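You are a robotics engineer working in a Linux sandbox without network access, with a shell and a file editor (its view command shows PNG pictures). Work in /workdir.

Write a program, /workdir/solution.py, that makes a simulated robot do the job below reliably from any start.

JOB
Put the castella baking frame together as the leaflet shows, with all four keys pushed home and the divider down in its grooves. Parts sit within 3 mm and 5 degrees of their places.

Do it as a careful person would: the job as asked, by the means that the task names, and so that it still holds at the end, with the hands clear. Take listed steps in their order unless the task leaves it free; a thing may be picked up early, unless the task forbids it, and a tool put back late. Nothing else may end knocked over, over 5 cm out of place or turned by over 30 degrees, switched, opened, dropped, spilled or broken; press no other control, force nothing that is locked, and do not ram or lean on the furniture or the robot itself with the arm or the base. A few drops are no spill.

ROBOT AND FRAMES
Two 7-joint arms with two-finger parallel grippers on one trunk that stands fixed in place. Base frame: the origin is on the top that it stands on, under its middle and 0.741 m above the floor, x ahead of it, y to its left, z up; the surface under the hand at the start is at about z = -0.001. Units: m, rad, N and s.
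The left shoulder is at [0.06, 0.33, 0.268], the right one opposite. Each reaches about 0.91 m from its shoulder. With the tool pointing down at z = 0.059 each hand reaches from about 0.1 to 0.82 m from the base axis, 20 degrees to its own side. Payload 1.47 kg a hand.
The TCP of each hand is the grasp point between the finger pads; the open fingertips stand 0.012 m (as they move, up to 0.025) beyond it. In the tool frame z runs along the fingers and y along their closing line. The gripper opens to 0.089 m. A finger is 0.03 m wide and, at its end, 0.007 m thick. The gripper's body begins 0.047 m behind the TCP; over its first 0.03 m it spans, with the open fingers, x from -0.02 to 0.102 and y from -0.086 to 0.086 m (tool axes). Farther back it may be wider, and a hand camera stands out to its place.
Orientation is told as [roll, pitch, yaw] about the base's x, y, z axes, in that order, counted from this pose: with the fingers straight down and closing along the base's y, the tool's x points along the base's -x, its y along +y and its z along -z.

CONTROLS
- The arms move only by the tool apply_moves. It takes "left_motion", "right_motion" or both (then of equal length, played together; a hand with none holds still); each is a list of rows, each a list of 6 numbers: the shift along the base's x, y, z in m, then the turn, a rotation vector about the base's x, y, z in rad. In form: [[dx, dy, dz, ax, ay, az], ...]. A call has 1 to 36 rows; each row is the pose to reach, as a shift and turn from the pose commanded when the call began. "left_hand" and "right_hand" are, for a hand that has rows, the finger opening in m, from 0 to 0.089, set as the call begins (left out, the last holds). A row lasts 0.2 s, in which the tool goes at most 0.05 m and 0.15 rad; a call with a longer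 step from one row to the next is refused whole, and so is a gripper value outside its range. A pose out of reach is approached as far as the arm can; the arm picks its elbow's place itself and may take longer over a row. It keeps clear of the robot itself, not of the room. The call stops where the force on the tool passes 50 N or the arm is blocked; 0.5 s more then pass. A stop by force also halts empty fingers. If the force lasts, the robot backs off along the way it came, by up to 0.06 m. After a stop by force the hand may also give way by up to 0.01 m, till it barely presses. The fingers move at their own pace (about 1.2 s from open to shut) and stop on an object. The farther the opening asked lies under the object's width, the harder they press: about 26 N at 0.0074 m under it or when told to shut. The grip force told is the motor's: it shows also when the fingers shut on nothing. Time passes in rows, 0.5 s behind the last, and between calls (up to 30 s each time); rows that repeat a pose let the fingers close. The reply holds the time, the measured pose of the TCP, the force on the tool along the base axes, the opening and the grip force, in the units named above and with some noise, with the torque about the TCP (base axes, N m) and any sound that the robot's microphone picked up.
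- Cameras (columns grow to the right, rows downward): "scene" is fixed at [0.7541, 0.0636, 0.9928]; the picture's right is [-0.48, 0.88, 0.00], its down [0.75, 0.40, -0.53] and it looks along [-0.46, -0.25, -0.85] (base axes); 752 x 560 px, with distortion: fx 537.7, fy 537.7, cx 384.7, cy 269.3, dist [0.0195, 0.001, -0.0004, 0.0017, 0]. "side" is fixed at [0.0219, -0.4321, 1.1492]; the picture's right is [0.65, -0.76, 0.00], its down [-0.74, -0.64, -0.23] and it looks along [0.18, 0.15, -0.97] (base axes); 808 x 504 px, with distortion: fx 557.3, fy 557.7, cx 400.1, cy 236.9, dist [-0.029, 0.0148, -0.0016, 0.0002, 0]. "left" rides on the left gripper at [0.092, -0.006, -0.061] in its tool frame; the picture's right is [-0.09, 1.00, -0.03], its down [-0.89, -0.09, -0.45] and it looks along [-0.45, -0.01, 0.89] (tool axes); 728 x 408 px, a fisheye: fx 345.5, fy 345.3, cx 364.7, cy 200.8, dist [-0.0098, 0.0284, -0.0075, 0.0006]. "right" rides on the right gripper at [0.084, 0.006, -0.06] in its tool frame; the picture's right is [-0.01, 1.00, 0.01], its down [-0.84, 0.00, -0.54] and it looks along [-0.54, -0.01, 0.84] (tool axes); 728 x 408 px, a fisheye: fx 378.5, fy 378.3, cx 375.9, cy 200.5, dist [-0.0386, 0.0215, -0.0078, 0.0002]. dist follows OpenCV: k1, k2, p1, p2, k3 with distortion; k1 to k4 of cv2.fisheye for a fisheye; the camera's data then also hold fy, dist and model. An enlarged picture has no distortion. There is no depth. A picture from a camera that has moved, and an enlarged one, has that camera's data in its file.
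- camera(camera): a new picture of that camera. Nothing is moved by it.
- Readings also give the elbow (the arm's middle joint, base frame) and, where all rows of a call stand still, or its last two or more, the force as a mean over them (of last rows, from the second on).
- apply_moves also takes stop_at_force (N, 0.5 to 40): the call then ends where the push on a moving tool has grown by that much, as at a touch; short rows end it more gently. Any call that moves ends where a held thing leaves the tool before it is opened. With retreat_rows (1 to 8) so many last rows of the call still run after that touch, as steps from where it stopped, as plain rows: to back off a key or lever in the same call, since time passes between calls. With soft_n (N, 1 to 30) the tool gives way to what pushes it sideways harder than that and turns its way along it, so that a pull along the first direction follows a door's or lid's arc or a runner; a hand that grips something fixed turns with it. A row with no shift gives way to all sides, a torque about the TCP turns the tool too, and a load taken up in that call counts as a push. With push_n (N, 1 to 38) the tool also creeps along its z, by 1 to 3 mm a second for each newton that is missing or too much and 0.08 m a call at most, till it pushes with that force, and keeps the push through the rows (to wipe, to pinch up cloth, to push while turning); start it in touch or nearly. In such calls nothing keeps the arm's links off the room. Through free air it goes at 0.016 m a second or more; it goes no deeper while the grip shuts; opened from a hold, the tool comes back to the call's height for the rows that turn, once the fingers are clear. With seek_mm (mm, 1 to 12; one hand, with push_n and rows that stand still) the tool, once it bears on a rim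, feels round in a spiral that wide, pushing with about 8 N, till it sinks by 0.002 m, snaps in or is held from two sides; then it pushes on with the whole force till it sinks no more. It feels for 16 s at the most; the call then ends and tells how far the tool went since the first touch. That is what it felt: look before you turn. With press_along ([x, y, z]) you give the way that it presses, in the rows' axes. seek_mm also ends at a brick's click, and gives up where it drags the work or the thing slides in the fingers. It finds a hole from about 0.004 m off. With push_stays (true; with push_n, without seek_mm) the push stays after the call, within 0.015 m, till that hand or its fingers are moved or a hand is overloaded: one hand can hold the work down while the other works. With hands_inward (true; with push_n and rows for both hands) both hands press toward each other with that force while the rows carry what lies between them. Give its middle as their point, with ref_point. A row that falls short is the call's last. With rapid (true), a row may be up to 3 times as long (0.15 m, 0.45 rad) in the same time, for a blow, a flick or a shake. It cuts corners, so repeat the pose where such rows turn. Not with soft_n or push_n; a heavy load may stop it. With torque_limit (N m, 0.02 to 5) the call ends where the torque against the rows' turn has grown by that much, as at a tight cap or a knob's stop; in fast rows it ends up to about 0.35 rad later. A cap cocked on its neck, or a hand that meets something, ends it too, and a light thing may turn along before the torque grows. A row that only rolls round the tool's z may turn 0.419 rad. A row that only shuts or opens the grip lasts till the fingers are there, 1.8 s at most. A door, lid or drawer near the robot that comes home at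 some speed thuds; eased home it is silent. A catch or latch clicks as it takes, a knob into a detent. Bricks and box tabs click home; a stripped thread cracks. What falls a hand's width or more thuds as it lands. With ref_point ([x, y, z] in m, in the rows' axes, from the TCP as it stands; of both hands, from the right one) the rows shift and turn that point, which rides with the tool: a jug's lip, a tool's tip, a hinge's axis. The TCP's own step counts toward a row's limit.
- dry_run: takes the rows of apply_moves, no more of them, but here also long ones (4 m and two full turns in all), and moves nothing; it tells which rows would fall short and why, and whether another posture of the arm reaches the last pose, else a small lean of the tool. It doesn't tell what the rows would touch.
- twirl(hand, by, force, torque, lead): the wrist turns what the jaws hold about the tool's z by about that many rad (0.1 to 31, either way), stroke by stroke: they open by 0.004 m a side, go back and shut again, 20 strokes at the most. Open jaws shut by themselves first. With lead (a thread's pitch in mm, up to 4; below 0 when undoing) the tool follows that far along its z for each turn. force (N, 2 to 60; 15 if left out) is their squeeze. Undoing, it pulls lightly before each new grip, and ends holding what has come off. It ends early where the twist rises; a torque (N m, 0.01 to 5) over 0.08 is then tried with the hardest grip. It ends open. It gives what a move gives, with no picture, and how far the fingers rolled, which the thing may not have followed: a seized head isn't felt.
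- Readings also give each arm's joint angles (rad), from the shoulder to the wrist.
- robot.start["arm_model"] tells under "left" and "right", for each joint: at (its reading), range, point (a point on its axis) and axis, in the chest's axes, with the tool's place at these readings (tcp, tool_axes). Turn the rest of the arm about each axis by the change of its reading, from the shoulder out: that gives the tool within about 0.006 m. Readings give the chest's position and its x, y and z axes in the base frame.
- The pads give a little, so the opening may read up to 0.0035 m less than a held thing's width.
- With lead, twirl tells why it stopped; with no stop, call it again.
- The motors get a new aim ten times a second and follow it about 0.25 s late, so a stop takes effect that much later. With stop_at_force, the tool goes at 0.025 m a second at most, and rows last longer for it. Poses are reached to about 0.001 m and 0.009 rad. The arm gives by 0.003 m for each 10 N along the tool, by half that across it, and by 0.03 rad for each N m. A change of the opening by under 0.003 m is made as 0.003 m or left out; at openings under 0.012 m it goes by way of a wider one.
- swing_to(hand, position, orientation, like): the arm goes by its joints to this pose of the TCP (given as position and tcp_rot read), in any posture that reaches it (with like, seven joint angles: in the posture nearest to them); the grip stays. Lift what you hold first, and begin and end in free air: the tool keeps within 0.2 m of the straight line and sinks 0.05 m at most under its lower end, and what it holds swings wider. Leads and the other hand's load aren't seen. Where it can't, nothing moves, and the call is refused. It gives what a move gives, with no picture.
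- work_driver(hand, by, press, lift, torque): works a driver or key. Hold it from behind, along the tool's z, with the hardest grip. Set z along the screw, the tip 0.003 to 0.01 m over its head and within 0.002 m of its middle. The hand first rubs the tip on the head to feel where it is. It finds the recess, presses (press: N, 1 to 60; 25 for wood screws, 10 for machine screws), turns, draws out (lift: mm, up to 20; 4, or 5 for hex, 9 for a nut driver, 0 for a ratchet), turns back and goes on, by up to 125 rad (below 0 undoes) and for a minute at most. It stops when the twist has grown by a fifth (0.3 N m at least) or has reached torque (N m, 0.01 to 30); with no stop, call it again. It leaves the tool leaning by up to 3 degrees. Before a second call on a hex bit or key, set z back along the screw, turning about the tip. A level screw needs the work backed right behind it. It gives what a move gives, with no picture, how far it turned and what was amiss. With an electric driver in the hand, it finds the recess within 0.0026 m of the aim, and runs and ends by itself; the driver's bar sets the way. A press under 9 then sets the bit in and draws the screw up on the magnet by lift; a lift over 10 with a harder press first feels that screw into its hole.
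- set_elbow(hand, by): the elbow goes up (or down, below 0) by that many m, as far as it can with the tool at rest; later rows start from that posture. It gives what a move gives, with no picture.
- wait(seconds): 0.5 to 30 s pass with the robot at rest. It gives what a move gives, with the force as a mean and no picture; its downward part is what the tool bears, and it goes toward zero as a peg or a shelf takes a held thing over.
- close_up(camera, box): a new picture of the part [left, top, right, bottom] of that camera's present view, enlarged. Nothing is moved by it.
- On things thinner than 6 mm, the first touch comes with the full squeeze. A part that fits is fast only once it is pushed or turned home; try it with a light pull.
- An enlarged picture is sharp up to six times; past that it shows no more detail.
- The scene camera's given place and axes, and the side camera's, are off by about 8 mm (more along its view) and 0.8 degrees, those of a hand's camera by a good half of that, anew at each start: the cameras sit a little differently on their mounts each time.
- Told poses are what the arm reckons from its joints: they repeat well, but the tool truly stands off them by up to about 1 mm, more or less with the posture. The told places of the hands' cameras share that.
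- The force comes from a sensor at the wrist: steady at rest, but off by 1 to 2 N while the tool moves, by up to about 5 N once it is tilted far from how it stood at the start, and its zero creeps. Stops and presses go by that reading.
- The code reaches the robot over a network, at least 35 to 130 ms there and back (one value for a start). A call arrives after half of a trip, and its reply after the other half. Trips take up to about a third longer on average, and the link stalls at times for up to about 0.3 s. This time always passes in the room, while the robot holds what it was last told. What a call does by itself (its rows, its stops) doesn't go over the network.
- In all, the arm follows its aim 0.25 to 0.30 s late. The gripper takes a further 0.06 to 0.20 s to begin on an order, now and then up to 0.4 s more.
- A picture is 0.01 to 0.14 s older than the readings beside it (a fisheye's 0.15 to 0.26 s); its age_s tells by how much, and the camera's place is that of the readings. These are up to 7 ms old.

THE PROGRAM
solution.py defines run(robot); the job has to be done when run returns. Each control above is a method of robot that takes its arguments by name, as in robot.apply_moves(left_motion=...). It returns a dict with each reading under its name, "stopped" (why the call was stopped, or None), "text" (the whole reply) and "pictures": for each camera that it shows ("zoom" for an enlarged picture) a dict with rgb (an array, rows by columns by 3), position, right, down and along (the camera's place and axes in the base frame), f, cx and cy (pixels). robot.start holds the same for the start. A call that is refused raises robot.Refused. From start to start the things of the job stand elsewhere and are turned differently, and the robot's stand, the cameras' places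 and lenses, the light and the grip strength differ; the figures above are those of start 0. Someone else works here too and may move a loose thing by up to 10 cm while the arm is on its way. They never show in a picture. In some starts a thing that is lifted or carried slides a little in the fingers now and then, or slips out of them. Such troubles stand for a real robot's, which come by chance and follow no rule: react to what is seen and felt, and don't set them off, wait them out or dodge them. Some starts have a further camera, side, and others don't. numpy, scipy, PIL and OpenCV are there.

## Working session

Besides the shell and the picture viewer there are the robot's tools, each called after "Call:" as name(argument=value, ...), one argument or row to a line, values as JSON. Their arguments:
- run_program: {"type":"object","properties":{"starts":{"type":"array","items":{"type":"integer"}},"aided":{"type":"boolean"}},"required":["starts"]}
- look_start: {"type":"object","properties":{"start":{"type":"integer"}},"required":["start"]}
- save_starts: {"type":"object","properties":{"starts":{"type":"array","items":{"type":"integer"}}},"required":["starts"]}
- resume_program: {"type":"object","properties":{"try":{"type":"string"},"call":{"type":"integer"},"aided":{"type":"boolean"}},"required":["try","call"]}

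Start 0 reads:
t: 0.0
left_position: [0.3191, -0.0314, 0.3865]
left_tcp_rot: [0.0, 0.0, 0.002]
left_ft_force: [0.0, 0.0, 0.0]
left_wrist_torque: [0.0, 0.0, 0.0]
left_grip_width: 0.0887
left_gripper_force: 0.0
left_joint angles: [0.908, -0.094, 0.038, 1.691, 0.003, 1.545, -2.196]
left_elbow: [0.0731, 0.3089, 0.5651]
right_position: [0.0686, -0.7304, 0.2848]
right_tcp_rot: [0.002, 0.0, 0.0]
right_ft_force: [0.0, 0.0, 0.0]
right_wrist_torque: [0.0, 0.0, 0.0]
right_grip_width: 0.0887
right_gripper_force: 0.1
right_joint angles: [-1.503, -0.262, -0.042, 2.149, -0.012, 1.255, 1.602]
right_elbow: [0.056, -0.305, 0.565]
chest position: [-0.0, 0.0001, 0.2679]
chest axes: [[1.0, 0.0004, 0.0], [-0.0004, 1.0, 0.0], [0.0, 0.0, 1.0]]
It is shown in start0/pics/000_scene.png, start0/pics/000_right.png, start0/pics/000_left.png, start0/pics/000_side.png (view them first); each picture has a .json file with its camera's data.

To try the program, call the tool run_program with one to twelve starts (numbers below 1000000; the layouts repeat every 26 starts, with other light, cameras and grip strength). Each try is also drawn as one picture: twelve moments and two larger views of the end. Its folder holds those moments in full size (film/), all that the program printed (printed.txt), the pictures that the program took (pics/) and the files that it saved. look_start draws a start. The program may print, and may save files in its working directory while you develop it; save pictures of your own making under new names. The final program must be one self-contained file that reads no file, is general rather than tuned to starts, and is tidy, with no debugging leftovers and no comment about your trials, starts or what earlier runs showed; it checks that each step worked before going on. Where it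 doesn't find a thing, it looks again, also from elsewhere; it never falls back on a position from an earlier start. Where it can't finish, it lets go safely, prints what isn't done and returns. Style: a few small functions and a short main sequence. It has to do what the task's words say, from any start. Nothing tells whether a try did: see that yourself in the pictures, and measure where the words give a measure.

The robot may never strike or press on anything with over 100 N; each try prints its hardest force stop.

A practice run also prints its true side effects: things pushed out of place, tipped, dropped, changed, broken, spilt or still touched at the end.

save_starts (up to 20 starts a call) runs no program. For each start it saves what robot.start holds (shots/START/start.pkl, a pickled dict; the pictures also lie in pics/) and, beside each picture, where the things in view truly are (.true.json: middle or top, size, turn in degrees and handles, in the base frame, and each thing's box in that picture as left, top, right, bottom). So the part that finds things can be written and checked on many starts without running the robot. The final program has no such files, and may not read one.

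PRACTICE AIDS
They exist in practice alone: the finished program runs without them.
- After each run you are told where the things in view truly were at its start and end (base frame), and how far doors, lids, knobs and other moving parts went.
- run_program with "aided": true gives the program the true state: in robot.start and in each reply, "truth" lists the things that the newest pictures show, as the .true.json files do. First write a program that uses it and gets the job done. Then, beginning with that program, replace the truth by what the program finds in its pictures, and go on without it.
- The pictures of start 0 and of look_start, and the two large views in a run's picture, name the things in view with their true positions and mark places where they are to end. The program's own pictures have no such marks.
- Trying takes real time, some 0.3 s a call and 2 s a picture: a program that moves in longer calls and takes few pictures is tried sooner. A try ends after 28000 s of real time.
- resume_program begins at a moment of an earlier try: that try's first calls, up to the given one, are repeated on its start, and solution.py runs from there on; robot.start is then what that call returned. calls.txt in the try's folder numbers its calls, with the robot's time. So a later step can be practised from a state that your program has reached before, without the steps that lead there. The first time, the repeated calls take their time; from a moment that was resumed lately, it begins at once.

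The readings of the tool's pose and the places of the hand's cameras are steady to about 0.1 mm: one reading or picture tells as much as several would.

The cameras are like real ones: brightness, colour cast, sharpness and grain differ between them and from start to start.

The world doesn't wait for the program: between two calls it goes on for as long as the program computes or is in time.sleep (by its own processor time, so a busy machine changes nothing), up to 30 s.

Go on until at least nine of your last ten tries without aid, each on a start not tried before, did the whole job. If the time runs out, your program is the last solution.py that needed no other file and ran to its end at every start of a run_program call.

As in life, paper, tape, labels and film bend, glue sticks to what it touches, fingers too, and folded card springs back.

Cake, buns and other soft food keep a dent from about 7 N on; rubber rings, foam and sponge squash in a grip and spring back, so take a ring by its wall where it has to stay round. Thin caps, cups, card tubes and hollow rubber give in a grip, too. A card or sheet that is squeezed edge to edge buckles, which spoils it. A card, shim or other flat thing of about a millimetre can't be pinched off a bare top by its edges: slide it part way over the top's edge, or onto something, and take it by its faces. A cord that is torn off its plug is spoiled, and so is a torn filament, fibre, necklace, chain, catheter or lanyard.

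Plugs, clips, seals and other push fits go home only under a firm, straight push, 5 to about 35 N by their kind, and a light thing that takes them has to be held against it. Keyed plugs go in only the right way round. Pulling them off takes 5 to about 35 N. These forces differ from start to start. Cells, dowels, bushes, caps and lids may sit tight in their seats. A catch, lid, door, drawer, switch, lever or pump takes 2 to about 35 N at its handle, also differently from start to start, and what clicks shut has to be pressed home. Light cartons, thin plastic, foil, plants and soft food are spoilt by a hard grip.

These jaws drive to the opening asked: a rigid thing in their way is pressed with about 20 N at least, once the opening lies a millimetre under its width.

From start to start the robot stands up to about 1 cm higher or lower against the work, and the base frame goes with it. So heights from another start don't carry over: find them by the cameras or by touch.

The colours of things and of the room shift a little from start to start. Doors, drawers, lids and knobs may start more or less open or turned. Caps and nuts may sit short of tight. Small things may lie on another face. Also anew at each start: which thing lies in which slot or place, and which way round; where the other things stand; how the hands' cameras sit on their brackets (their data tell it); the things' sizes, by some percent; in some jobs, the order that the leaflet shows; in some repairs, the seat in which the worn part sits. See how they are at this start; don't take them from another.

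```bash
cd /workdir; ls -laR . | head -50; cat start0/pics/*.json; nproc; free -g
```

```text
.:
total 16
drwxr-xr-x  4 agent agent 4096 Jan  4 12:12 .
drwxr-xr-x 22 root  root  4096 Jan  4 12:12 ..
drwxr-xr-x  2 agent agent 4096 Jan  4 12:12 pics
drwxr-xr-x  3 agent agent 4096 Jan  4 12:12 start0

./pics:
total 8
drwxr-xr-x 2 agent agent 4096 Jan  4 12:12 .
drwxr-xr-x 4 agent agent 4096 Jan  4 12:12 ..

./start0:
total 12
drwxr-xr-x 3 agent agent 4096 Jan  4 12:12 .
drwxr-xr-x 4 agent agent 4096 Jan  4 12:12 ..
drwxr-xr-x 2 agent agent 4096 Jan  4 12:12 pics

./start0/pics:
total 2008
drwxr-xr-x 2 agent agent   4096 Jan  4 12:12 .
drwxr-xr-x 3 agent agent   4096 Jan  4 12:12 ..
-rw-r--r-- 1 agent agent    271 Jan  1  1970 000_left.json
-rw-r--r-- 1 agent agent 416117 Jan  1  1970 000_left.png
-rw-r--r-- 1 agent agent    276 Jan  1  1970 000_right.json
-rw-r--r-- 1 agent agent 405293 Jan  1  1970 000_right.png
-rw-r--r-- 1 agent agent    274 Jan  1  1970 000_scene.json
-rw-r--r-- 1 agent agent 607479 Jan  1  1970 000_scene.png
-rw-r--r-- 1 agent agent    276 Jan  1  1970 000_side.json
-rw-r--r-- 1 agent agent 595684 Jan  1  1970 000_side.png
{"position": [0.2262, -0.0368, 0.4476], "right": [0.0849, 0.9959, 0.0314], "down": [0.8895, -0.09, 0.448], "along": [0.449, -0.01, -0.8935], "f": 345.5, "cx": 364.7, "cy": 200.8, "fy": 345.3, "dist": [-0.0098, 0.0284, -0.0075, 0.0006], "model": "fisheye", "age_s": 0.162}{"position": [-0.0153, -0.7235, 0.3453], "right": [0.0061, 0.9999, -0.0099], "down": [0.842, 0.0003, 0.5395], "along": [0.5395, -0.0116, -0.842], "f": 378.5, "cx": 375.9, "cy": 200.5, "fy": 378.3, "dist": [-0.0386, 0.0215, -0.0078, 0.0002], "model": "fisheye", "age_s": 0.201}{"position": [0.7541, 0.0636, 0.9928], "right": [-0.4755, 0.8797, 0.0], "down": [0.747, 0.4038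, -0.5282], "along": [-0.4646, -0.2512, -0.8491], "f": 537.7, "cx": 384.7, "cy": 269.3, "fy": 537.7, "dist": [0.0195, 0.001, -0.0004, 0.0017, 0], "model": "radial", "age_s": 0.089}{"position": [0.0219, -0.4321, 1.1492], "right": [0.6545, -0.7561, 0.0], "down": [-0.7354, -0.6366, -0.232], "along": [0.1754, 0.1519, -0.9727], "f": 557.3, "cx": 400.1, "cy": 236.9, "fy": 557.7, "dist": [-0.029, 0.0148, -0.0016, 0.0002, 0], "model": "radial", "age_s": 0.101}2
               total        used        free      shared  buff/cache   available
Mem:               3           0           3           0           0           3
Swap:              0           0           0
```

View /workdir/start0/pics/000_scene.png

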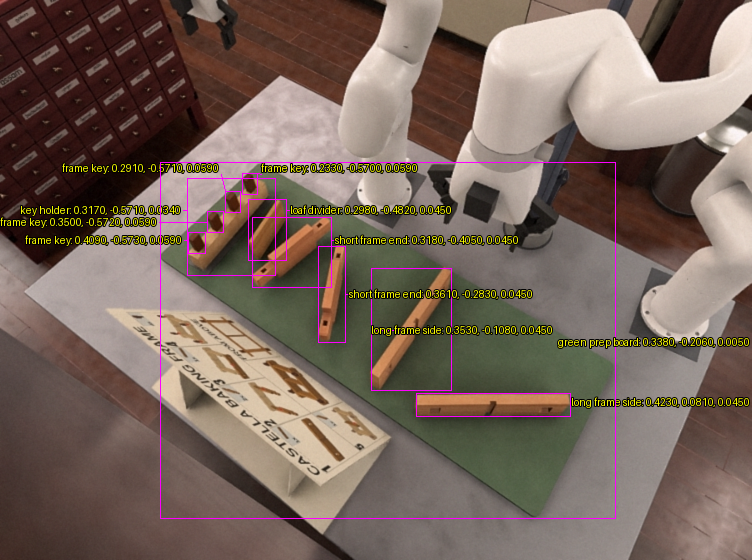

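View /workdir/start0/pics/000_right.png

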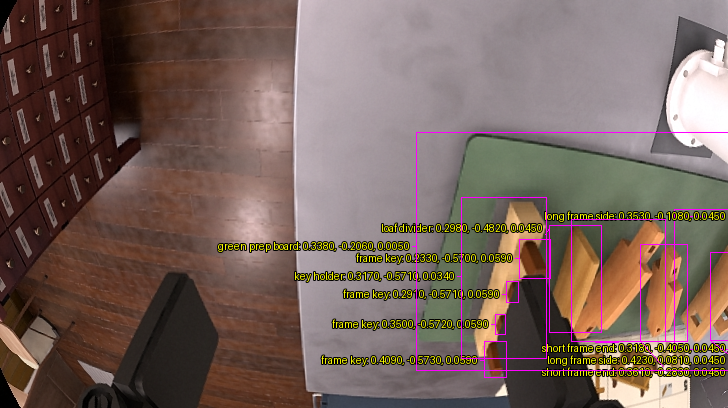

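View /workdir/start0/pics/000_left.png

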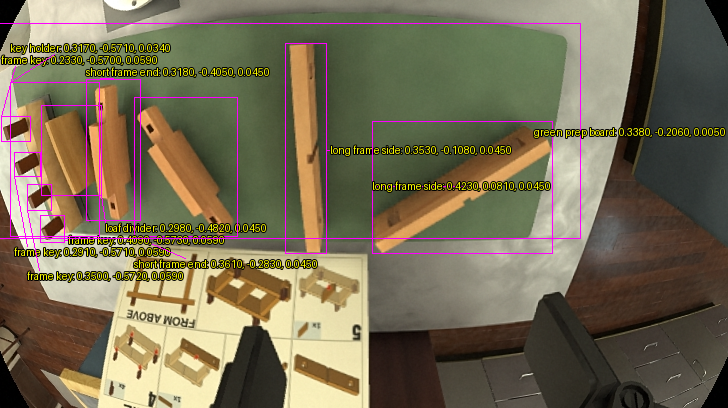

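View /workdir/start0/pics/000_side.png

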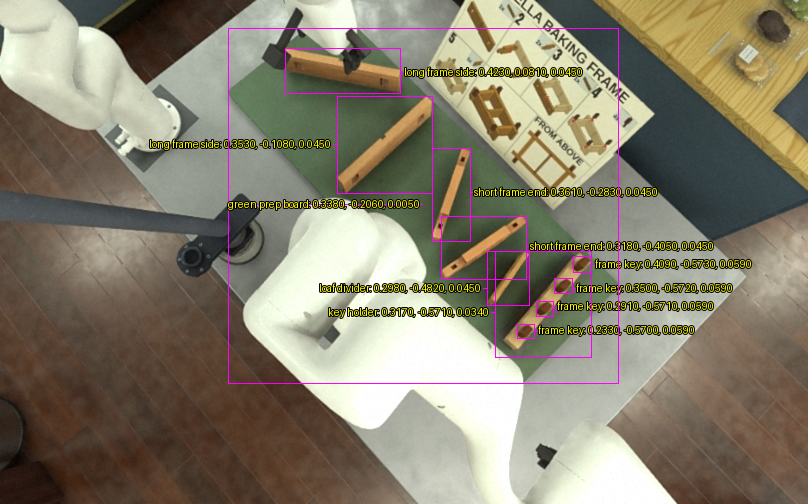

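Call:
save_starts(
  starts=[0,1,2,3,4,5,6,7,8,9,10,11,12],
)

```text
shots/0: start.pkl, pics/000_scene.true.json, pics/000_right.true.json, pics/000_left.true.json, pics/000_side.true.json
shots/1: start.pkl, pics/000_scene.true.json, pics/000_right.true.json, pics/000_left.true.json, pics/000_side.true.json
shots/2: start.pkl, pics/000_scene.true.json, pics/000_right.true.json, pics/000_left.true.json, pics/000_side.true.json
shots/3: start.pkl, pics/000_scene.true.json, pics/000_right.true.json, pics/000_left.true.json, pics/000_side.true.json
shots/4: start.pkl, pics/000_scene.true.json, pics/000_right.true.json, pics/000_left.true.json, pics/000_side.true.json
shots/5: start.pkl, pics/000_scene.true.json, pics/000_right.true.json, pics/000_left.true.json, pics/000_side.true.json
shots/6: start.pkl, pics/000_scene.true.json, pics/000_right.true.json, pics/000_left.true.json, pics/000_side.true.json
shots/7: start.pkl, pics/000_scene.true.json, pics/000_right.true.json, pics/000_left.true.json, pics/000_side.true.json
shots/8: start.pkl, pics/000_scene.true.json, pics/000_right.true.json, pics/000_left.true.json, pics/000_side.true.json
shots/9: start.pkl, pics/000_scene.true.json, pics/000_right.true.json, pics/000_left.true.json, pics/000_side.true.json
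shots/10: start.pkl, pics/000_scene.true.json, pics/000_right.true.json, pics/000_left.true.json, pics/000_side.true.json
shots/11: start.pkl, pics/000_scene.true.json, pics/000_right.true.json, pics/000_left.true.json, pics/000_side.true.json
shots/12: start.pkl, pics/000_scene.true.json, pics/000_right.true.json, pics/000_left.true.json, pics/000_side.true.json
```

```bash
cd /workdir; ls -R shots | head -40; cat shots/0/pics/*scene.true.json; python3 -c "
import pickle
d=pickle.load(open('shots/0/start.pkl','rb'))
for k,v in d.items():
    if k!='pictures': print(k,v)
for k,v in d['pictures'].items():
    print(k,{a:b for a,b in v.items() if a!='rgb'})
"; python3 -V; pip list 2>/dev/null; which gcc g++ cc
```

```text
shots:
0
1
10
11
12
2
3
4
5
6
7
8
9

shots/0:
pics
start.pkl

shots/0/pics:
000_left.json
000_left.png
000_left.true.json
000_right.json
000_right.png
000_right.true.json
000_scene.json
000_scene.png
000_scene.true.json
000_side.json
000_side.png
000_side.true.json

shots/1:
pics
start.pkl

shots/1/pics:
000_left.json
000_left.png
{"time_s": 0.0, "things": [{"name": "long frame side", "centre": [0.353, -0.108, 0.045], "size": [0.259, 0.018, 0.069], "yaw": -5.0, "tilt": 0, "foot_top_z": [0.01, 0.079], "box": [371, 268, 451, 390]}, {"name": "short frame end", "centre": [0.318, -0.405, 0.045], "size": [0.018, 0.202, 0.069], "yaw": 75.0, "tilt": 0, "foot_top_z": [0.01, 0.079], "box": [252, 217, 331, 287]}, {"name": "long frame side", "centre": [0.423, 0.081, 0.045], "size": [0.259, 0.018, 0.069], "yaw": -61.0, "tilt": 0, "foot_top_z": [0.01, 0.079], "box": [416, 393, 570, 416]}, {"name": "loaf divider", "centre": [0.298, -0.482, 0.045], "size": [0.01, 0.118, 0.069], "yaw": 95.0, "tilt": 0, "foot_top_z": [0.01, 0.079], "box": [248, 199, 286, 260]}, {"name":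 "frame key", "centre": [0.233, -0.57, 0.059], "size": [0.014, 0.022, 0.083], "yaw": -91.0, "tilt": 0, "foot_top_z": [0.017, 0.1], "box": [242, 173, 257, 194]}, {"name": "frame key", "centre": [0.291, -0.571, 0.059], "size": [0.014, 0.022, 0.083], "yaw": -91.0, "tilt": 0, "foot_top_z": [0.017, 0.1], "box": [225, 191, 240, 212]}, {"name": "short frame end", "centre": [0.361, -0.283, 0.045], "size": [0.018, 0.202, 0.069], "yaw": 112.0, "tilt": 0, "foot_top_z": [0.01, 0.079], "box": [318, 246, 345, 342]}, {"name": "frame key", "centre": [0.35, -0.572, 0.059], "size": [0.014, 0.022, 0.083], "yaw": -91.0, "tilt": 0, "foot_top_z": [0.017, 0.1], "box": [207, 211, 223, 232]}, {"name": "frame key", "centre": [0.409, -0.573, 0.059], "size": [0.014, 0.022, 0.083], "yaw": -91.0, "tilt": 0, "foot_top_z": [0.017, 0.1], "box": [188, 232, 205, 253]}, {"name": "key holder", "centre": [0.317, -0.571, 0.034], "size": [0.059, 0.24, 0.047], "yaw": -91.0, "tilt": 0, "foot_top_z": [0.01, 0.057], "box": [187, 178, 275, 275]}, {"name": "green prep board", "centre": [0.338, -0.206, 0.005], "size": [0.9, 0.327, 0.011], "yaw": -96.0, "tilt": 0, "foot_top_z": [-0.001, 0.01], "box": [160, 162, 615, 518]}]}stopped None
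text t: 0.0
left_position: [0.3191, -0.0314, 0.3865]
left_tcp_rot: [0.0, 0.0, 0.002]
left_ft_force: [0.0, 0.0, 0.0]
left_wrist_torque: [0.0, 0.0, 0.0]
left_grip_width: 0.0887
left_gripper_force: 0.0
left_joint angles: [0.908, -0.094, 0.038, 1.691, 0.003, 1.545, -2.196]
left_elbow: [0.0731, 0.3089, 0.5651]
right_position: [0.0686, -0.7304, 0.2848]
right_tcp_rot: [0.002, 0.0, 0.0]
right_ft_force: [0.0, 0.0, 0.0]
right_wrist_torque: [0.0, 0.0, 0.0]
right_grip_width: 0.0887
right_gripper_force: 0.1
right_joint angles: [-1.503, -0.262, -0.042, 2.149, -0.012, 1.255, 1.602]
right_elbow: [0.056, -0.305, 0.565]
chest position: [-0.0, 0.0001, 0.2679]
chest axes: [[1.0, 0.0004, 0.0], [-0.0004, 1.0, 0.0], [0.0, 0.0, 1.0]]
t 0.0
left_position [0.3191, -0.0314, 0.3865]
left_tcp_rot [0.0, 0.0, 0.002]
left_ft_force [0.0, 0.0, 0.0]
left_wrist_torque [0.0, 0.0, 0.0]
left_grip_width 0.0887
left_gripper_force 0.0
left_joint angles [0.908, -0.094, 0.038, 1.691, 0.003, 1.545, -2.196]
left_elbow [0.0731, 0.3089, 0.5651]
right_position [0.0686, -0.7304, 0.2848]
right_tcp_rot [0.002, 0.0, 0.0]
right_ft_force [0.0, 0.0, 0.0]
right_wrist_torque [0.0, 0.0, 0.0]
right_grip_width 0.0887
right_gripper_force 0.1
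right_joint angles [-1.503, -0.262, -0.042, 2.149, -0.012, 1.255, 1.602]
right_elbow [0.056, -0.305, 0.565]
chest position [-0.0, 0.0001, 0.2679]
chest axes [[1.0, 0.0004, 0.0], [-0.0004, 1.0, 0.0], [0.0, 0.0, 1.0]]
arm_model {'left': {'at': [0.90705, -0.09442, 0.03875, 1.69087, 0.00384, 1.54531, -2.19493], 'range': [[-3.05433, 3.05433], [-2.02458, 2.05949], [-3.05433, 3.05433], [-0.05236, 3.15905], [-3.05433, 3.05433], [-1.65806, 3.10669], [-3.05433, 3.05433]], 'point': [[0.06, 0.33, 0.0], [0.06, 0.33, 0.0], [0.043, 0.3518, 0.2917], [0.0735, 0.3094, 0.2967], [0.2749, 0.03, 0.3653], [0.2749, 0.03, 0.3653], [0.3193, -0.0317, 0.2683]], 'axis': [[0.0, 0.0, -1.0], [0.7877, 0.6161, 0.0], [0.0581, -0.0743, -0.9955], [0.8109, 0.5852, 0.0037], [-0.585, 0.8106, 0.0258], [0.8109, 0.5852, -0.0003], [0.0004, -0.0001, 1.0]], 'slides': [False, False, False, False, False, False, False], 'tcp': [0.3192, -0.0316, 0.1185], 'tool_axes': [[-1.0, -0.0011, 0.0004], [-0.0011, 1.0, 0.0001], [-0.0004, 0.0001, -1.0]]}, 'right': {'at': [-1.50325, -0.26145, -0.04171, 2.14885, -0.01134, 1.25507, 1.60169], 'range': [[-3.05433, 3.05433], [-2.02458, 2.05949], [-3.05433, 3.05433], [-0.05236, 3.15905], [-3.05433, 3.05433], [-1.65806, 3.10669], [-3.05433, 3.05433]], 'point': [[0.06, -0.33, 0.0], [0.06, -0.33, 0.0], [0.0549, -0.2544, 0.2831], [0.0561, -0.3051, 0.2966], [0.066, -0.6546, 0.2636], [0.066, -0.6546, 0.2636], [0.0683, -0.7305, 0.1665]], 'axis': [[0.0, 0.0, 1.0], [0.9977, 0.0675, 0.0], [-0.0175, 0.258, 0.966], [0.9996, 0.0272, 0.0108], [0.0292, -0.9498, -0.3115], [0.9995, 0.0307, -0.0001], [-0.0001, 0.001, -1.0]], 'slides': [False, False, False, False, False, False, False], 'tcp': [0.0683, -0.7303, 0.0167], 'tool_axes': [[-1.0, 0.0001, 0.0001], [0.0001, 1.0, 0.001], [-0.0001, 0.001, -1.0]]}}
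scene {'position': array([0.7541, 0.0636, 0.9928]), 'right': array([-0.4755,  0.8797,  0.    ]), 'down': array([ 0.747 ,  0.4038, -0.5282]), 'along': array([-0.4646, -0.2512, -0.8491]), 'f': 537.7, 'cx': 384.7, 'cy': 269.3, 'fy': 537.7, 'dist': array([ 0.0195,  0.001 , -0.0004,  0.0017,  0.    ]), 'model': 'radial', 'age_s': 0.089}
right {'position': array([-0.0153, -0.7235,  0.3453]), 'right': array([ 0.0061,  0.9999, -0.0099]), 'down': array([8.420e-01, 3.000e-04, 5.395e-01]), 'along': array([ 0.5395, -0.0116, -0.842 ]), 'f': 378.5, 'cx': 375.9, 'cy': 200.5, 'fy': 378.3, 'dist': array([-0.0386,  0.0215, -0.0078,  0.0002]), 'model': 'fisheye', 'age_s': 0.201}
left {'position': array([ 0.2262, -0.0368,  0.4476]), 'right': array([0.0849, 0.9959, 0.0314]), 'down': array([ 0.8895, -0.09  ,  0.448 ]), 'along': array([ 0.449 , -0.01  , -0.8935]), 'f': 345.5, 'cx': 364.7, 'cy': 200.8, 'fy': 345.3, 'dist': array([-0.0098,  0.0284, -0.0075,  0.0006]), 'model': 'fisheye', 'age_s': 0.162}
side {'position': array([ 0.0219, -0.4321,  1.1492]), 'right': array([ 0.6545, -0.7561,  0.    ]), 'down': array([-0.7354, -0.6366, -0.232 ]), 'along': array([ 0.1754,  0.1519, -0.9727]), 'f': 557.3, 'cx': 400.1, 'cy': 236.9, 'fy': 557.7, 'dist': array([-0.029 ,  0.0148, -0.0016,  0.0002,  0.    ]), 'model': 'radial', 'age_s': 0.101}
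Python 3.13.15which: no gcc in (/usr/local/sbin:/usr/local/bin:/usr/sbin:/usr/bin:/sbin:/bin)
which: no g++ in (/usr/local/sbin:/usr/local/bin:/usr/sbin:/usr/bin:/sbin:/bin)
which: no cc in (/usr/local/sbin:/usr/local/bin:/usr/sbin:/usr/bin:/sbin:/bin)
```

Call:
save_starts(
  starts=[13,14,15,16,17,18,19,20,21,22,23,24,25],
)

```text
shots/13: start.pkl, pics/000_scene.true.json, pics/000_right.true.json, pics/000_left.true.json, pics/000_side.true.json
shots/14: start.pkl, pics/000_scene.true.json, pics/000_right.true.json, pics/000_left.true.json, pics/000_side.true.json
shots/15: start.pkl, pics/000_scene.true.json, pics/000_right.true.json, pics/000_left.true.json, pics/000_side.true.json
shots/16: start.pkl, pics/000_scene.true.json, pics/000_right.true.json, pics/000_left.true.json, pics/000_side.true.json
shots/17: start.pkl, pics/000_scene.true.json, pics/000_right.true.json, pics/000_left.true.json, pics/000_side.true.json
shots/18: start.pkl, pics/000_scene.true.json, pics/000_right.true.json, pics/000_left.true.json, pics/000_side.true.json
shots/19: start.pkl, pics/000_scene.true.json, pics/000_right.true.json, pics/000_left.true.json, pics/000_side.true.json
shots/20: start.pkl, pics/000_scene.true.json, pics/000_right.true.json, pics/000_left.true.json, pics/000_side.true.json
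shots/21: start.pkl, pics/000_scene.true.json, pics/000_right.true.json, pics/000_left.true.json, pics/000_side.true.json
shots/22: start.pkl, pics/000_scene.true.json, pics/000_right.true.json, pics/000_left.true.json, pics/000_side.true.json
shots/23: start.pkl, pics/000_scene.true.json, pics/000_right.true.json, pics/000_left.true.json, pics/000_side.true.json
shots/24: start.pkl, pics/000_scene.true.json, pics/000_right.true.json, pics/000_left.true.json, pics/000_side.true.json
shots/25: start.pkl, pics/000_scene.true.json, pics/000_right.true.json, pics/000_left.true.json, pics/000_side.true.json
```

```bash
cd /workdir; python3 -c "
import numpy, scipy, cv2, PIL
print(numpy.__version__, scipy.__version__, cv2.__version__, PIL.__version__)
import pkgutil
print([m.name for m in pkgutil.iter_modules() if 'site-packages' in str(m.module_finder)])
"
mkdir -p tmp; cat > tmp/mont.py <<'E'
import pickle,cv2,numpy as np,json
for g in range(0,26,6):
    ims=[]
    for s in range(g,g+6):
        if s<26:
            d=pickle.load(open(f'shots/{s}/start.pkl','rb'))
            im=d['pictures']['scene']['rgb'][...,::-1]
            im=cv2.resize(im,(660,int(660*im.shape[0]/im.shape[1])))
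            c=np.zeros((500,660,3),np.uint8); c[:min(500,im.shape[0])]=im[:500]
            cv2.putText(c,str(s),(10,30),0,1,(0,255,255),2)
        else: c=np.zeros((500,660,3),np.uint8)
        ims.append(c)
    cv2.imwrite(f'tmp/m{g}.jpg',np.vstack([np.hstack(ims[:3]),np.hstack(ims[3:])]))
for s in range(26):
    d=pickle.load(open(f'shots/{s}/start.pkl','rb'))
    T={}
    for c in d['pictures']:
        for t in json.load(open(f'shots/{s}/pics/000_{c}.true.json'))['things']:
            T[(t['name'],tuple(t['centre']))]=t
    print('---',s,list(d['pictures']),d['left_position'],d['right_position'],d['pictures']['scene']['position'])
    if s<4:
      for k in sorted(T):
        t=T[k];print('  ',t['name'],t['centre'],t['size'],t['yaw'],t['tilt'],t['foot_top_z'])
E
python3 tmp/mont.py
```

```text
2.3.5 1.16.1 4.12.0 12.3.0
['OpenGL', 'PIL', 'absl', 'etils', 'fsspec', 'glfw', 'importlib_resources', 'mujoco', 'numpy', 'scipy', 'typing_extensions', 'zipp']
--- 0 ['scene', 'right', 'left', 'side'] [0.3191, -0.0314, 0.3865] [0.0686, -0.7304, 0.2848] [0.7541 0.0636 0.9928]
   frame key [0.233, -0.57, 0.059] [0.014, 0.022, 0.083] -91.0 0 [0.017, 0.1]
   frame key [0.291, -0.571, 0.059] [0.014, 0.022, 0.083] -91.0 0 [0.017, 0.1]
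   frame key [0.35, -0.572, 0.059] [0.014, 0.022, 0.083] -91.0 0 [0.017, 0.1]
   frame key [0.409, -0.573, 0.059] [0.014, 0.022, 0.083] -91.0 0 [0.017, 0.1]
   green prep board [0.338, -0.206, 0.005] [0.9, 0.327, 0.011] -96.0 0 [-0.001, 0.01]
   key holder [0.317, -0.571, 0.034] [0.059, 0.24, 0.047] -91.0 0 [0.01, 0.057]
   loaf divider [0.298, -0.482, 0.045] [0.01, 0.118, 0.069] 95.0 0 [0.01, 0.079]
   long frame side [0.353, -0.108, 0.045] [0.259, 0.018, 0.069] -5.0 0 [0.01, 0.079]
   long frame side [0.423, 0.081, 0.045] [0.259, 0.018, 0.069] -61.0 0 [0.01, 0.079]
   short frame end [0.318, -0.405, 0.045] [0.018, 0.202, 0.069] 75.0 0 [0.01, 0.079]
   short frame end [0.361, -0.283, 0.045] [0.018, 0.202, 0.069] 112.0 0 [0.01, 0.079]
--- 1 ['scene', 'right', 'left', 'side'] [0.3857, 0.0676, 0.3291] [0.3504, -0.1741, 0.3553] [1.1621 0.3965 0.8105]
   frame key [0.172, 0.025, 0.059] [0.013, 0.021, 0.081] 15.0 0 [0.019, 0.1]
   frame key [0.188, -0.03, 0.059] [0.013, 0.021, 0.081] 15.0 0 [0.019, 0.1]
   frame key [0.2, -0.142, 0.059] [0.013, 0.021, 0.081] 2.0 3 [0.018, 0.1]
   frame key [0.203, -0.085, 0.059] [0.013, 0.021, 0.081] 15.0 0 [0.019, 0.1]
   green prep board [0.537, -0.056, 0.006] [0.865, 0.35, 0.012] 178.0 0 [0.0, 0.012]
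   key holder [0.196, -0.061, 0.035] [0.057, 0.234, 0.046] 15.0 0 [0.012, 0.058]
   leaflet [0.527, -0.336, 0.133] [0.42, 0.193, 0.265] 178.0 0 [0.0, 0.265]
   loaf divider [0.282, -0.075, 0.045] [0.01, 0.116, 0.067] 162.0 0 [0.012, 0.079]
   long frame side [0.539, -0.056, 0.045] [0.252, 0.017, 0.067] -160.0 0 [0.012, 0.079]
   long frame side [0.904, -0.153, 0.045] [0.252, 0.017, 0.067] -9.0 0 [0.012, 0.079]
   short frame end [0.327, -0.065, 0.045] [0.017, 0.197, 0.067] -8.0 0 [0.012, 0.079]
   short frame end [0.734, -0.07, 0.045] [0.017, 0.197, 0.067] -17.0 0 [0.012, 0.079]
--- 2 ['scene', 'right', 'left', 'side'] [0.4293, 0.1737, 0.3007] [0.4243, -0.1853, 0.3022] [0.9716 0.5555 0.7413]
   frame key [0.162, -0.148, 0.049] [0.013, 0.021, 0.081] 8.0 1 [0.008, 0.089]
   frame key [0.163, -0.043, 0.049] [0.013, 0.021, 0.081] 9.0 0 [0.008, 0.089]
   frame key [0.172, -0.099, 0.049] [0.013, 0.021, 0.081] 9.0 0 [0.008, 0.089]
   frame key [0.174, 0.016, 0.048] [0.013, 0.021, 0.081] -1.0 3 [0.008, 0.089]
   green prep board [0.508, 0.03, -0.004] [0.848, 0.33, 0.011] -168.0 0 [-0.009, 0.002]
   key holder [0.168, -0.074, 0.025] [0.057, 0.233, 0.046] 9.0 0 [0.002, 0.047]
   leaflet [0.568, -0.243, 0.123] [0.42, 0.193, 0.265] -168.0 0 [-0.009, 0.256]
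   loaf divider [0.261, -0.027, 0.035] [0.009, 0.115, 0.066] 21.0 0 [0.002, 0.068]
   long frame side [0.543, 0.03, 0.035] [0.251, 0.017, 0.066] 55.0 0 [0.002, 0.068]
   long frame side [0.837, 0.026, 0.035] [0.251, 0.017, 0.066] 98.0 0 [0.002, 0.068]
   short frame end [0.307, -0.012, 0.035] [0.017, 0.196, 0.066] 7.0 0 [0.002, 0.068]
   short frame end [0.718, 0.058, 0.035] [0.017, 0.196, 0.066] -49.0 0 [0.002, 0.068]
--- 3 ['scene', 'right', 'left', 'side'] [0.3891, 0.5093, 0.2807] [0.3881, 0.0539, 0.33] [ 0.7435 -0.0666  0.9438]
   frame key [0.313, -0.176, 0.054] [0.014, 0.022, 0.083] 93.0 0 [0.013, 0.096]
   frame key [0.371, -0.173, 0.054] [0.014, 0.022, 0.083] 93.0 0 [0.013, 0.096]
   frame key [0.43, -0.17, 0.054] [0.014, 0.022, 0.083] 93.0 0 [0.013, 0.096]
   frame key [0.489, -0.167, 0.054] [0.014, 0.022, 0.083] 93.0 0 [0.013, 0.096]
   green prep board [0.324, 0.17, 0.0] [0.86, 0.333, 0.012] -84.0 0 [-0.006, 0.006]
   key holder [0.404, -0.171, 0.029] [0.059, 0.24, 0.047] 93.0 0 [0.006, 0.053]
   leaflet [0.602, 0.201, 0.127] [0.42, 0.193, 0.265] -84.0 0 [-0.006, 0.26]
   loaf divider [0.362, -0.101, 0.04] [0.01, 0.119, 0.069] -62.0 0 [0.006, 0.074]
   long frame side [0.288, 0.578, 0.04] [0.259, 0.018, 0.069] -133.0 0 [0.006, 0.074]
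   long frame side [0.354, 0.206, 0.04] [0.259, 0.018, 0.069] -2.0 0 [0.006, 0.074]
   short frame end [0.31, 0.389, 0.04] [0.018, 0.202, 0.069] 108.0 0 [0.006, 0.074]
   short frame end [0.473, 0.001, 0.04] [0.018, 0.202, 0.069] 10.0 0 [0.006, 0.074]
--- 4 ['scene', 'right', 'left', 'side'] [0.4425, 0.1363, 0.2743] [0.3441, -0.185, 0.3703] [-0.1864  0.323   0.6615]
--- 5 ['scene', 'right', 'left', 'side'] [0.3689, 0.1302, 0.3121] [0.3663, -0.1384, 0.3722] [0.8803 0.6416 0.7287]
--- 6 ['scene', 'right', 'left', 'side'] [0.3916, 0.4239, 0.3793] [0.3902, 0.0382, 0.3132] [ 1.3349 -0.2843  0.8991]
--- 7 ['scene', 'right', 'left', 'side'] [0.4625, -0.0229, 0.3504] [0.381, -0.4694, 0.361] [ 1.0827 -0.0141  0.8585]
--- 8 ['scene', 'right', 'left', 'side'] [0.3884, 0.0486, 0.2921] [0.4288, -0.3781, 0.3123] [1.2383 0.1785 0.7494]
--- 9 ['scene', 'right', 'left', 'side'] [0.4181, 0.1984, 0.3822] [0.3655, -0.1395, 0.3842] [1.0915 0.7374 0.6595]
--- 10 ['scene', 'right', 'left', 'side'] [0.3836, 0.0776, 0.3567] [0.428, -0.305, 0.3194] [1.3722 0.642  0.8148]
--- 11 ['scene', 'right', 'left', 'side'] [0.3905, 0.0293, 0.3001] [0.4599, -0.4631, 0.2883] [1.1352 0.2346 0.656 ]
--- 12 ['scene', 'right', 'left', 'side'] [0.3602, 0.1542, 0.3155] [0.3609, -0.1514, 0.3278] [1.0322 0.4647 0.7011]
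--- 13 ['scene', 'right', 'left', 'side'] [0.3572, 0.1599, 0.3548] [0.3639, -0.145, 0.3545] [1.1164 0.9104 0.8402]
--- 14 ['scene', 'right', 'left', 'side'] [0.3168, -0.0465, 0.3816] [0.3744, -0.4641, 0.3151] [ 0.8423 -0.2288  0.9327]
--- 15 ['scene', 'right', 'left', 'side'] [0.403, 0.2274, 0.2809] [0.3747, -0.1141, 0.3097] [1.1766 0.4568 0.8523]
--- 16 ['scene', 'right', 'left', 'side'] [0.3841, 0.0773, 0.3431] [0.4282, -0.319, 0.298] [1.0667 0.191  0.8545]
--- 17 ['scene', 'right', 'left', 'side'] [0.4186, 0.1984, 0.2955] [0.3626, -0.1477, 0.3451] [-0.255   0.2341  0.7398]
--- 18 ['scene', 'right', 'left', 'side'] [0.3669, 0.1366, 0.3058] [0.443, -0.2405, 0.3236] [0.0884 0.7913 0.7186]
--- 19 ['scene', 'right', 'left', 'side'] [0.3487, 0.1786, 0.3555] [0.3542, -0.167, 0.377] [-0.1343 -0.3932  0.8019]
--- 20 ['scene', 'right', 'left', 'side'] [0.4381, 0.1497, 0.2959] [0.4529, -0.2193, 0.2835] [ 0.9705 -0.3335  0.6935]
--- 21 ['scene', 'right', 'left', 'side'] [0.3792, 0.0969, 0.3312] [0.3446, -0.1861, 0.3618] [1.1227 0.5681 0.6995]
--- 22 ['scene', 'right', 'left', 'side'] [0.3792, 0.0986, 0.3566] [0.3281, -0.2134, 0.357] [0.7743 0.583  0.7555]
--- 23 ['scene', 'right', 'left', 'side'] [0.3814, 0.0887, 0.3013] [0.3163, -0.23, 0.3761] [ 0.9897 -0.7373  1.0254]
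--- 24 ['scene', 'right', 'left', 'side'] [0.3877, 0.0511, 0.3339] [0.3306, -0.2097, 0.3497] [1.4628 0.1071 1.0163]
--- 25 ['scene', 'right', 'left', 'side'] [0.3802, 0.2636, 0.3598] [0.3803, -0.0953, 0.296] [0.895  0.0801 0.9439]
```

View /workdir/tmp/m0.jpg

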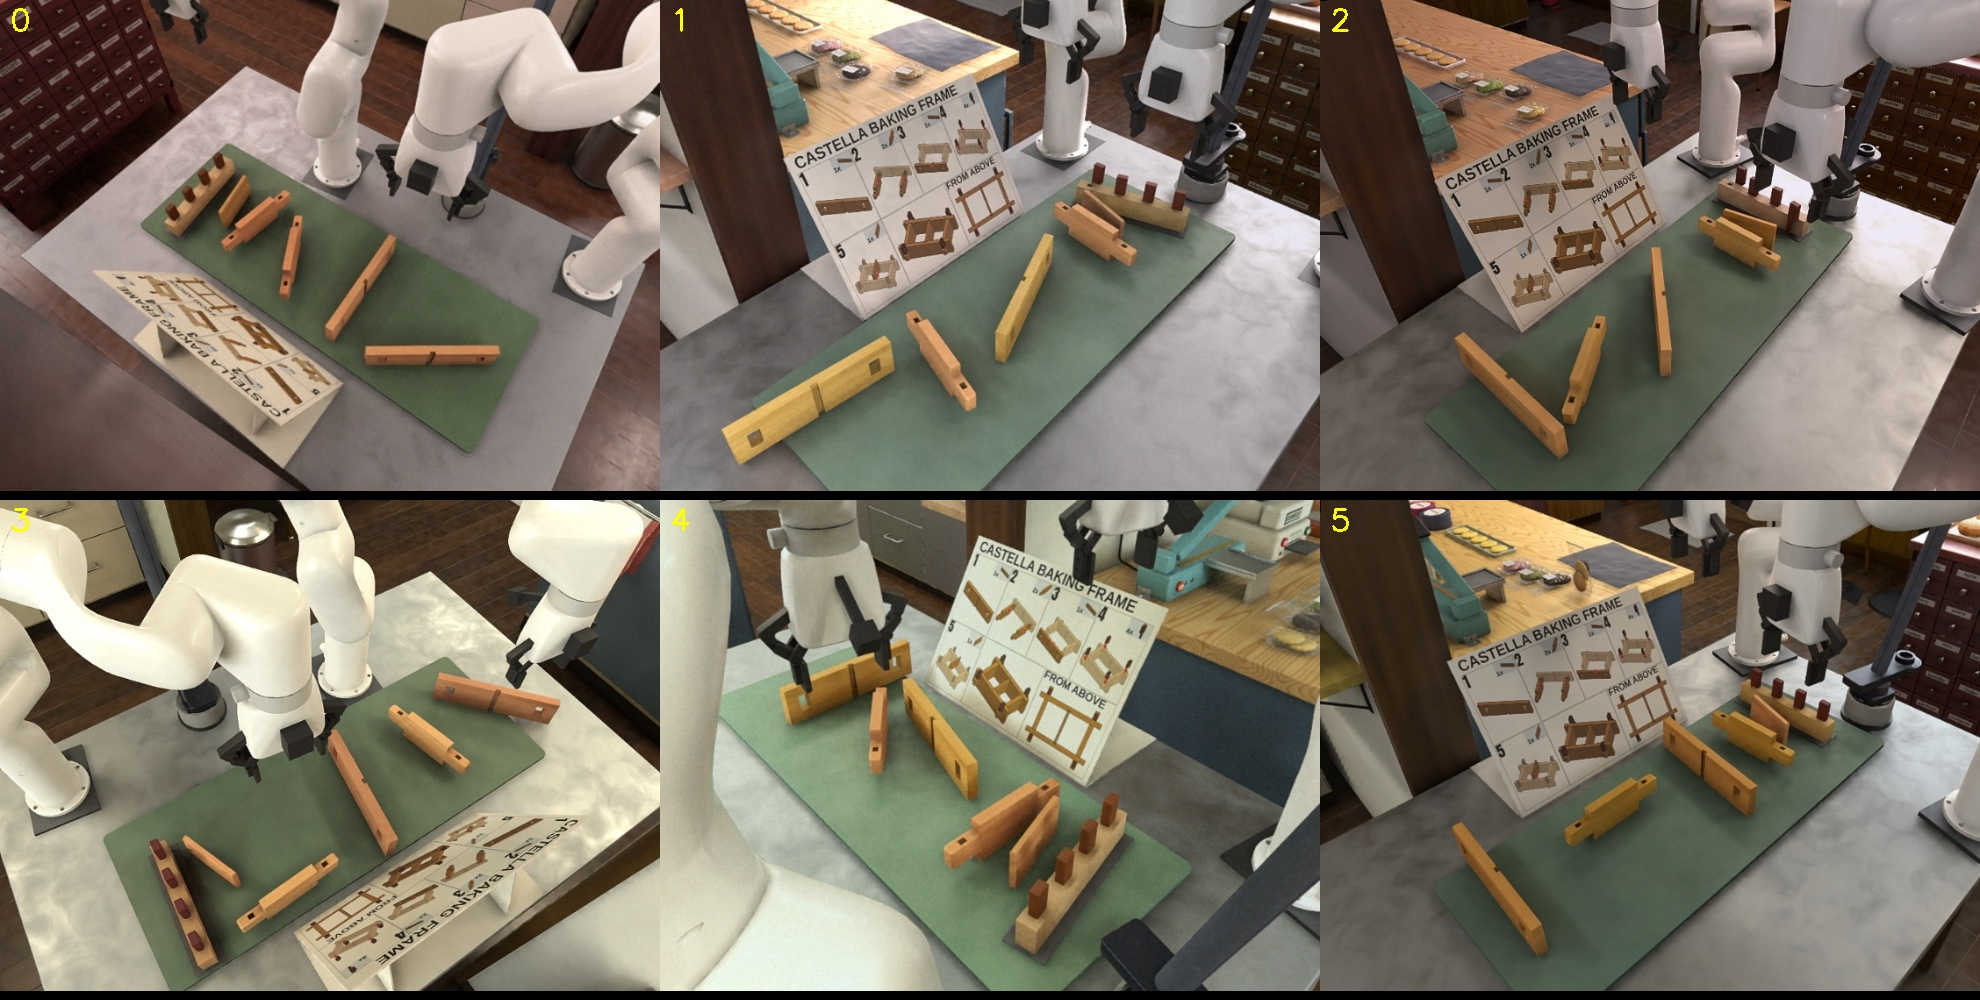

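View /workdir/tmp/m18.jpg

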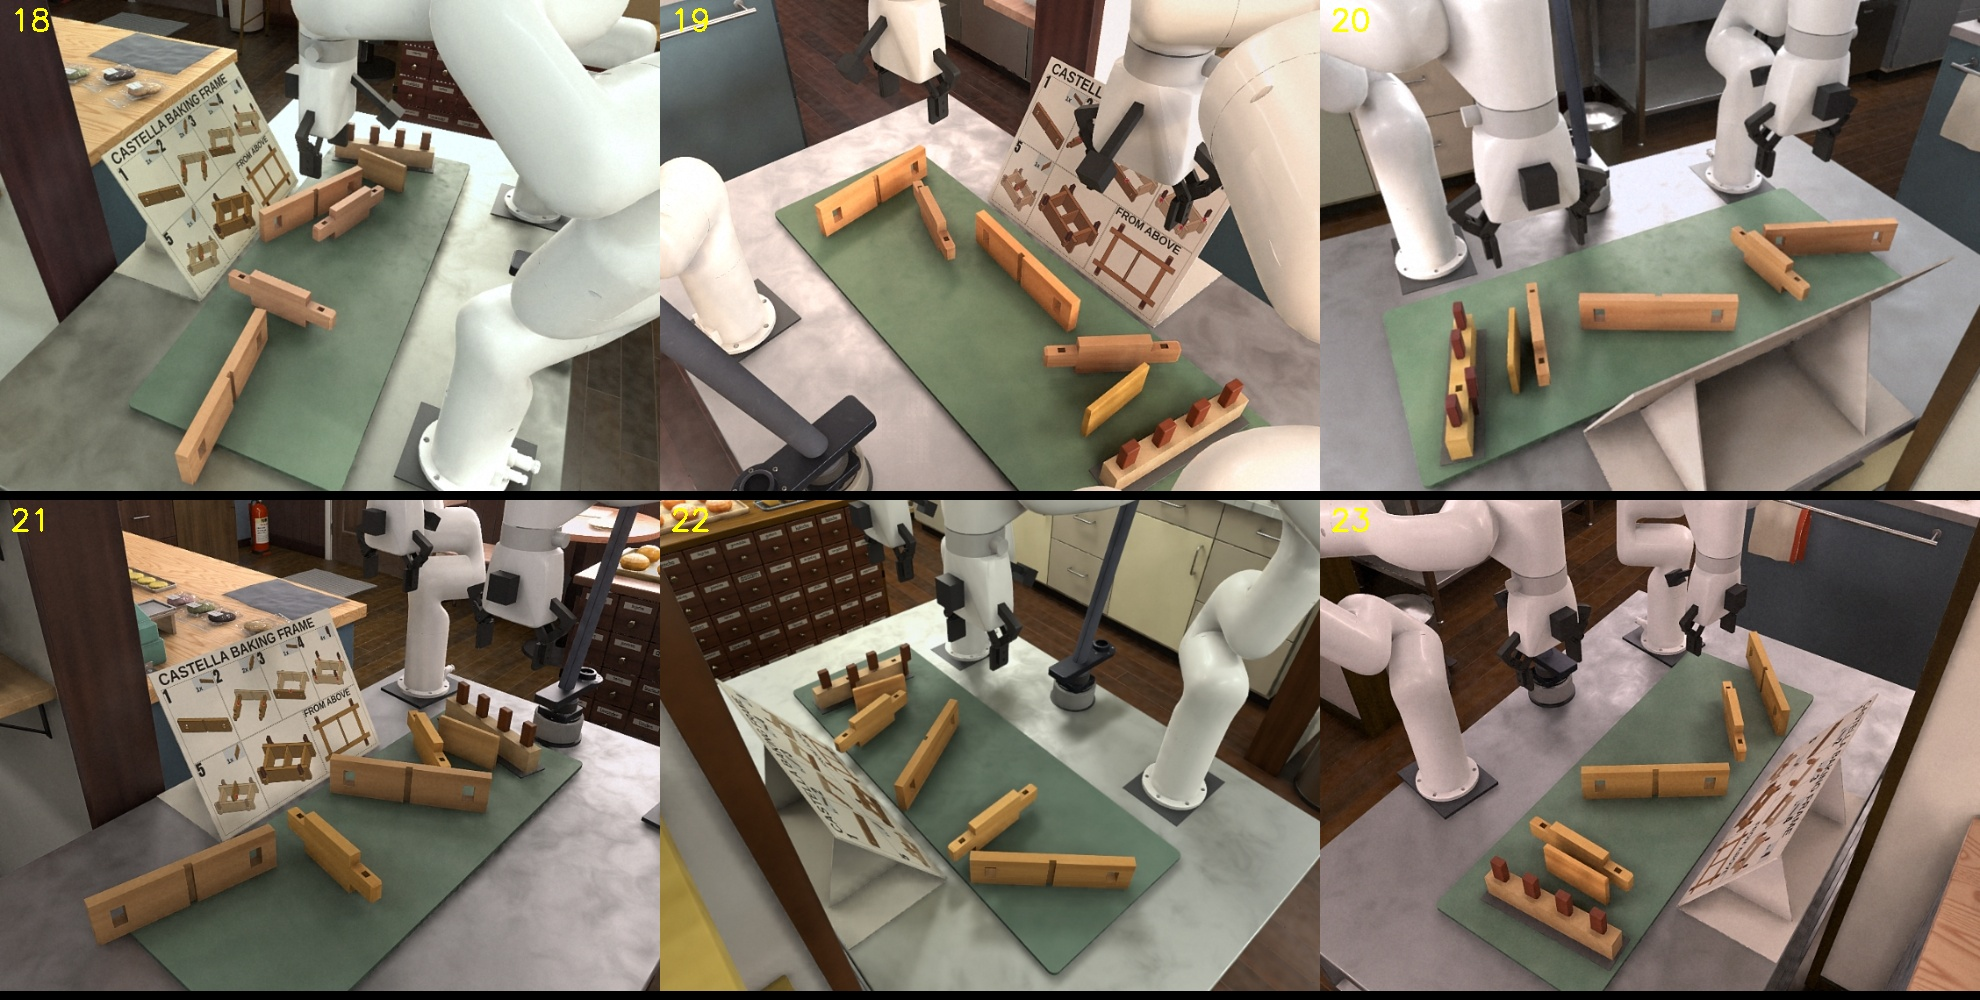

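```bash
cd /workdir; cat > tmp/lay.py <<'E'
import pickle,cv2,numpy as np,json
def truth(s):
    d=pickle.load(open(f'shots/{s}/start.pkl','rb'))
    T={}
    for c in d['pictures']:
        for t in json.load(open(f'shots/{s}/pics/000_{c}.true.json'))['things']:
            T[(t['name'],tuple(t['centre']))]=t
    return list(T.values())
if __name__=='__main__':
  ims=[]
  for s in range(28):
    c=np.full((330,400,3),255,np.uint8)
    if s<26:
        P=lambda x,y:(int(200-y*260),int(310-x*260))
        for t in sorted(truth(s),key=lambda t:-t['size'][0]*t['size'][1]):
            a=np.radians(t['yaw']);R=np.array([[np.cos(a),-np.sin(a)],[np.sin(a),np.cos(a)]])
            q=[np.array(t['centre'][:2])+R@(np.array(t['size'][:2])*k/2) for k in np.array([[1,1],[1,-1],[-1,-1],[-1,1]])]
            col={'green prep board':(180,230,180),'leaflet':(200,200,200),'long frame side':(0,0,200),'short frame end':(200,0,0),'loaf divider':(0,150,200),'frame key':(0,0,0),'key holder':(150,200,240)}.get(t['name'],(255,0,255))
            cv2.fillPoly(c,[np.array([P(*p) for p in q])],col)
            if col==(255,0,255): print(s,t)
        for y in(.33,-.33):
            cv2.circle(c,P(.06,y),15,(0,0,0),1); cv2.circle(c,P(.06,y),int(.72*260),(150,150,150),1)
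        cv2.circle(c,P(0,0),3,(0,0,0),1)
        cv2.putText(c,str(s),(10,30),0,1,(0,0,0),2)
        cv2.rectangle(c,(0,0),(399,329),(0,0,0),1)
        T=truth(s)
        g=lambda n:[t for t in T if t['name']==n]
        print(s,len(T),g('long frame side')[0]['size'],g('short frame end')[0]['size'],g('loaf divider')[0]['size'],g('frame key')[0]['size'],g('green prep board')[0]['size'],g('green prep board')[0]['foot_top_z'],[t['tilt'] for t in T if t['tilt']])
    ims.append(c)
  cv2.imwrite('tmp/lay.png',np.vstack([np.hstack(ims[i:i+4]) for i in range(0,16,4)]))
  cv2.imwrite('tmp/lay2.png',np.vstack([np.hstack(ims[i:i+4]) for i in range(16,28,4)]))
E
python3 tmp/lay.py
```

```text
0 11 [0.259, 0.018, 0.069] [0.018, 0.202, 0.069] [0.01, 0.118, 0.069] [0.014, 0.022, 0.083] [0.9, 0.327, 0.011] [-0.001, 0.01] []
1 12 [0.252, 0.017, 0.067] [0.017, 0.197, 0.067] [0.01, 0.116, 0.067] [0.013, 0.021, 0.081] [0.865, 0.35, 0.012] [0.0, 0.012] [3]
2 12 [0.251, 0.017, 0.066] [0.017, 0.196, 0.066] [0.009, 0.115, 0.066] [0.013, 0.021, 0.081] [0.848, 0.33, 0.011] [-0.009, 0.002] [1, 3]
3 12 [0.259, 0.018, 0.069] [0.018, 0.202, 0.069] [0.01, 0.119, 0.069] [0.014, 0.022, 0.083] [0.86, 0.333, 0.012] [-0.006, 0.006] []
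4 12 [0.266, 0.018, 0.071] [0.018, 0.208, 0.071] [0.01, 0.122, 0.071] [0.014, 0.022, 0.086] [0.844, 0.329, 0.011] [-0.007, 0.005] []
5 12 [0.249, 0.017, 0.066] [0.017, 0.194, 0.066] [0.009, 0.114, 0.066] [0.013, 0.021, 0.08] [0.836, 0.324, 0.011] [-0.01, 0.001] []
6 11 [0.269, 0.018, 0.071] [0.018, 0.21, 0.071] [0.01, 0.123, 0.071] [0.014, 0.022, 0.087] [0.841, 0.342, 0.012] [-0.007, 0.005] []Traceback (most recent call last):
  File "/workdir/tmp/lay.py", line 15, in <module>
    for t in sorted(truth(s),key=lambda t:-t['size'][0]*t['size'][1]):
             ~~~~~~^^^^^^^^^^^^^^^^^^^^^^^^^^^^^^^^^^^^^^^^^^^^^^^^^^
  File "/workdir/tmp/lay.py", line 15, in <lambda>
    for t in sorted(truth(s),key=lambda t:-t['size'][0]*t['size'][1]):
                                           ~^^^^^^^^
KeyError: 'size'
```

View /workdir/tmp/lay.png

```text
The path /workdir/tmp/lay.png does not exist. Please provide a valid path.
```

View /workdir/tmp/lay2.png

```text
The path /workdir/tmp/lay2.png does not exist. Please provide a valid path.
```

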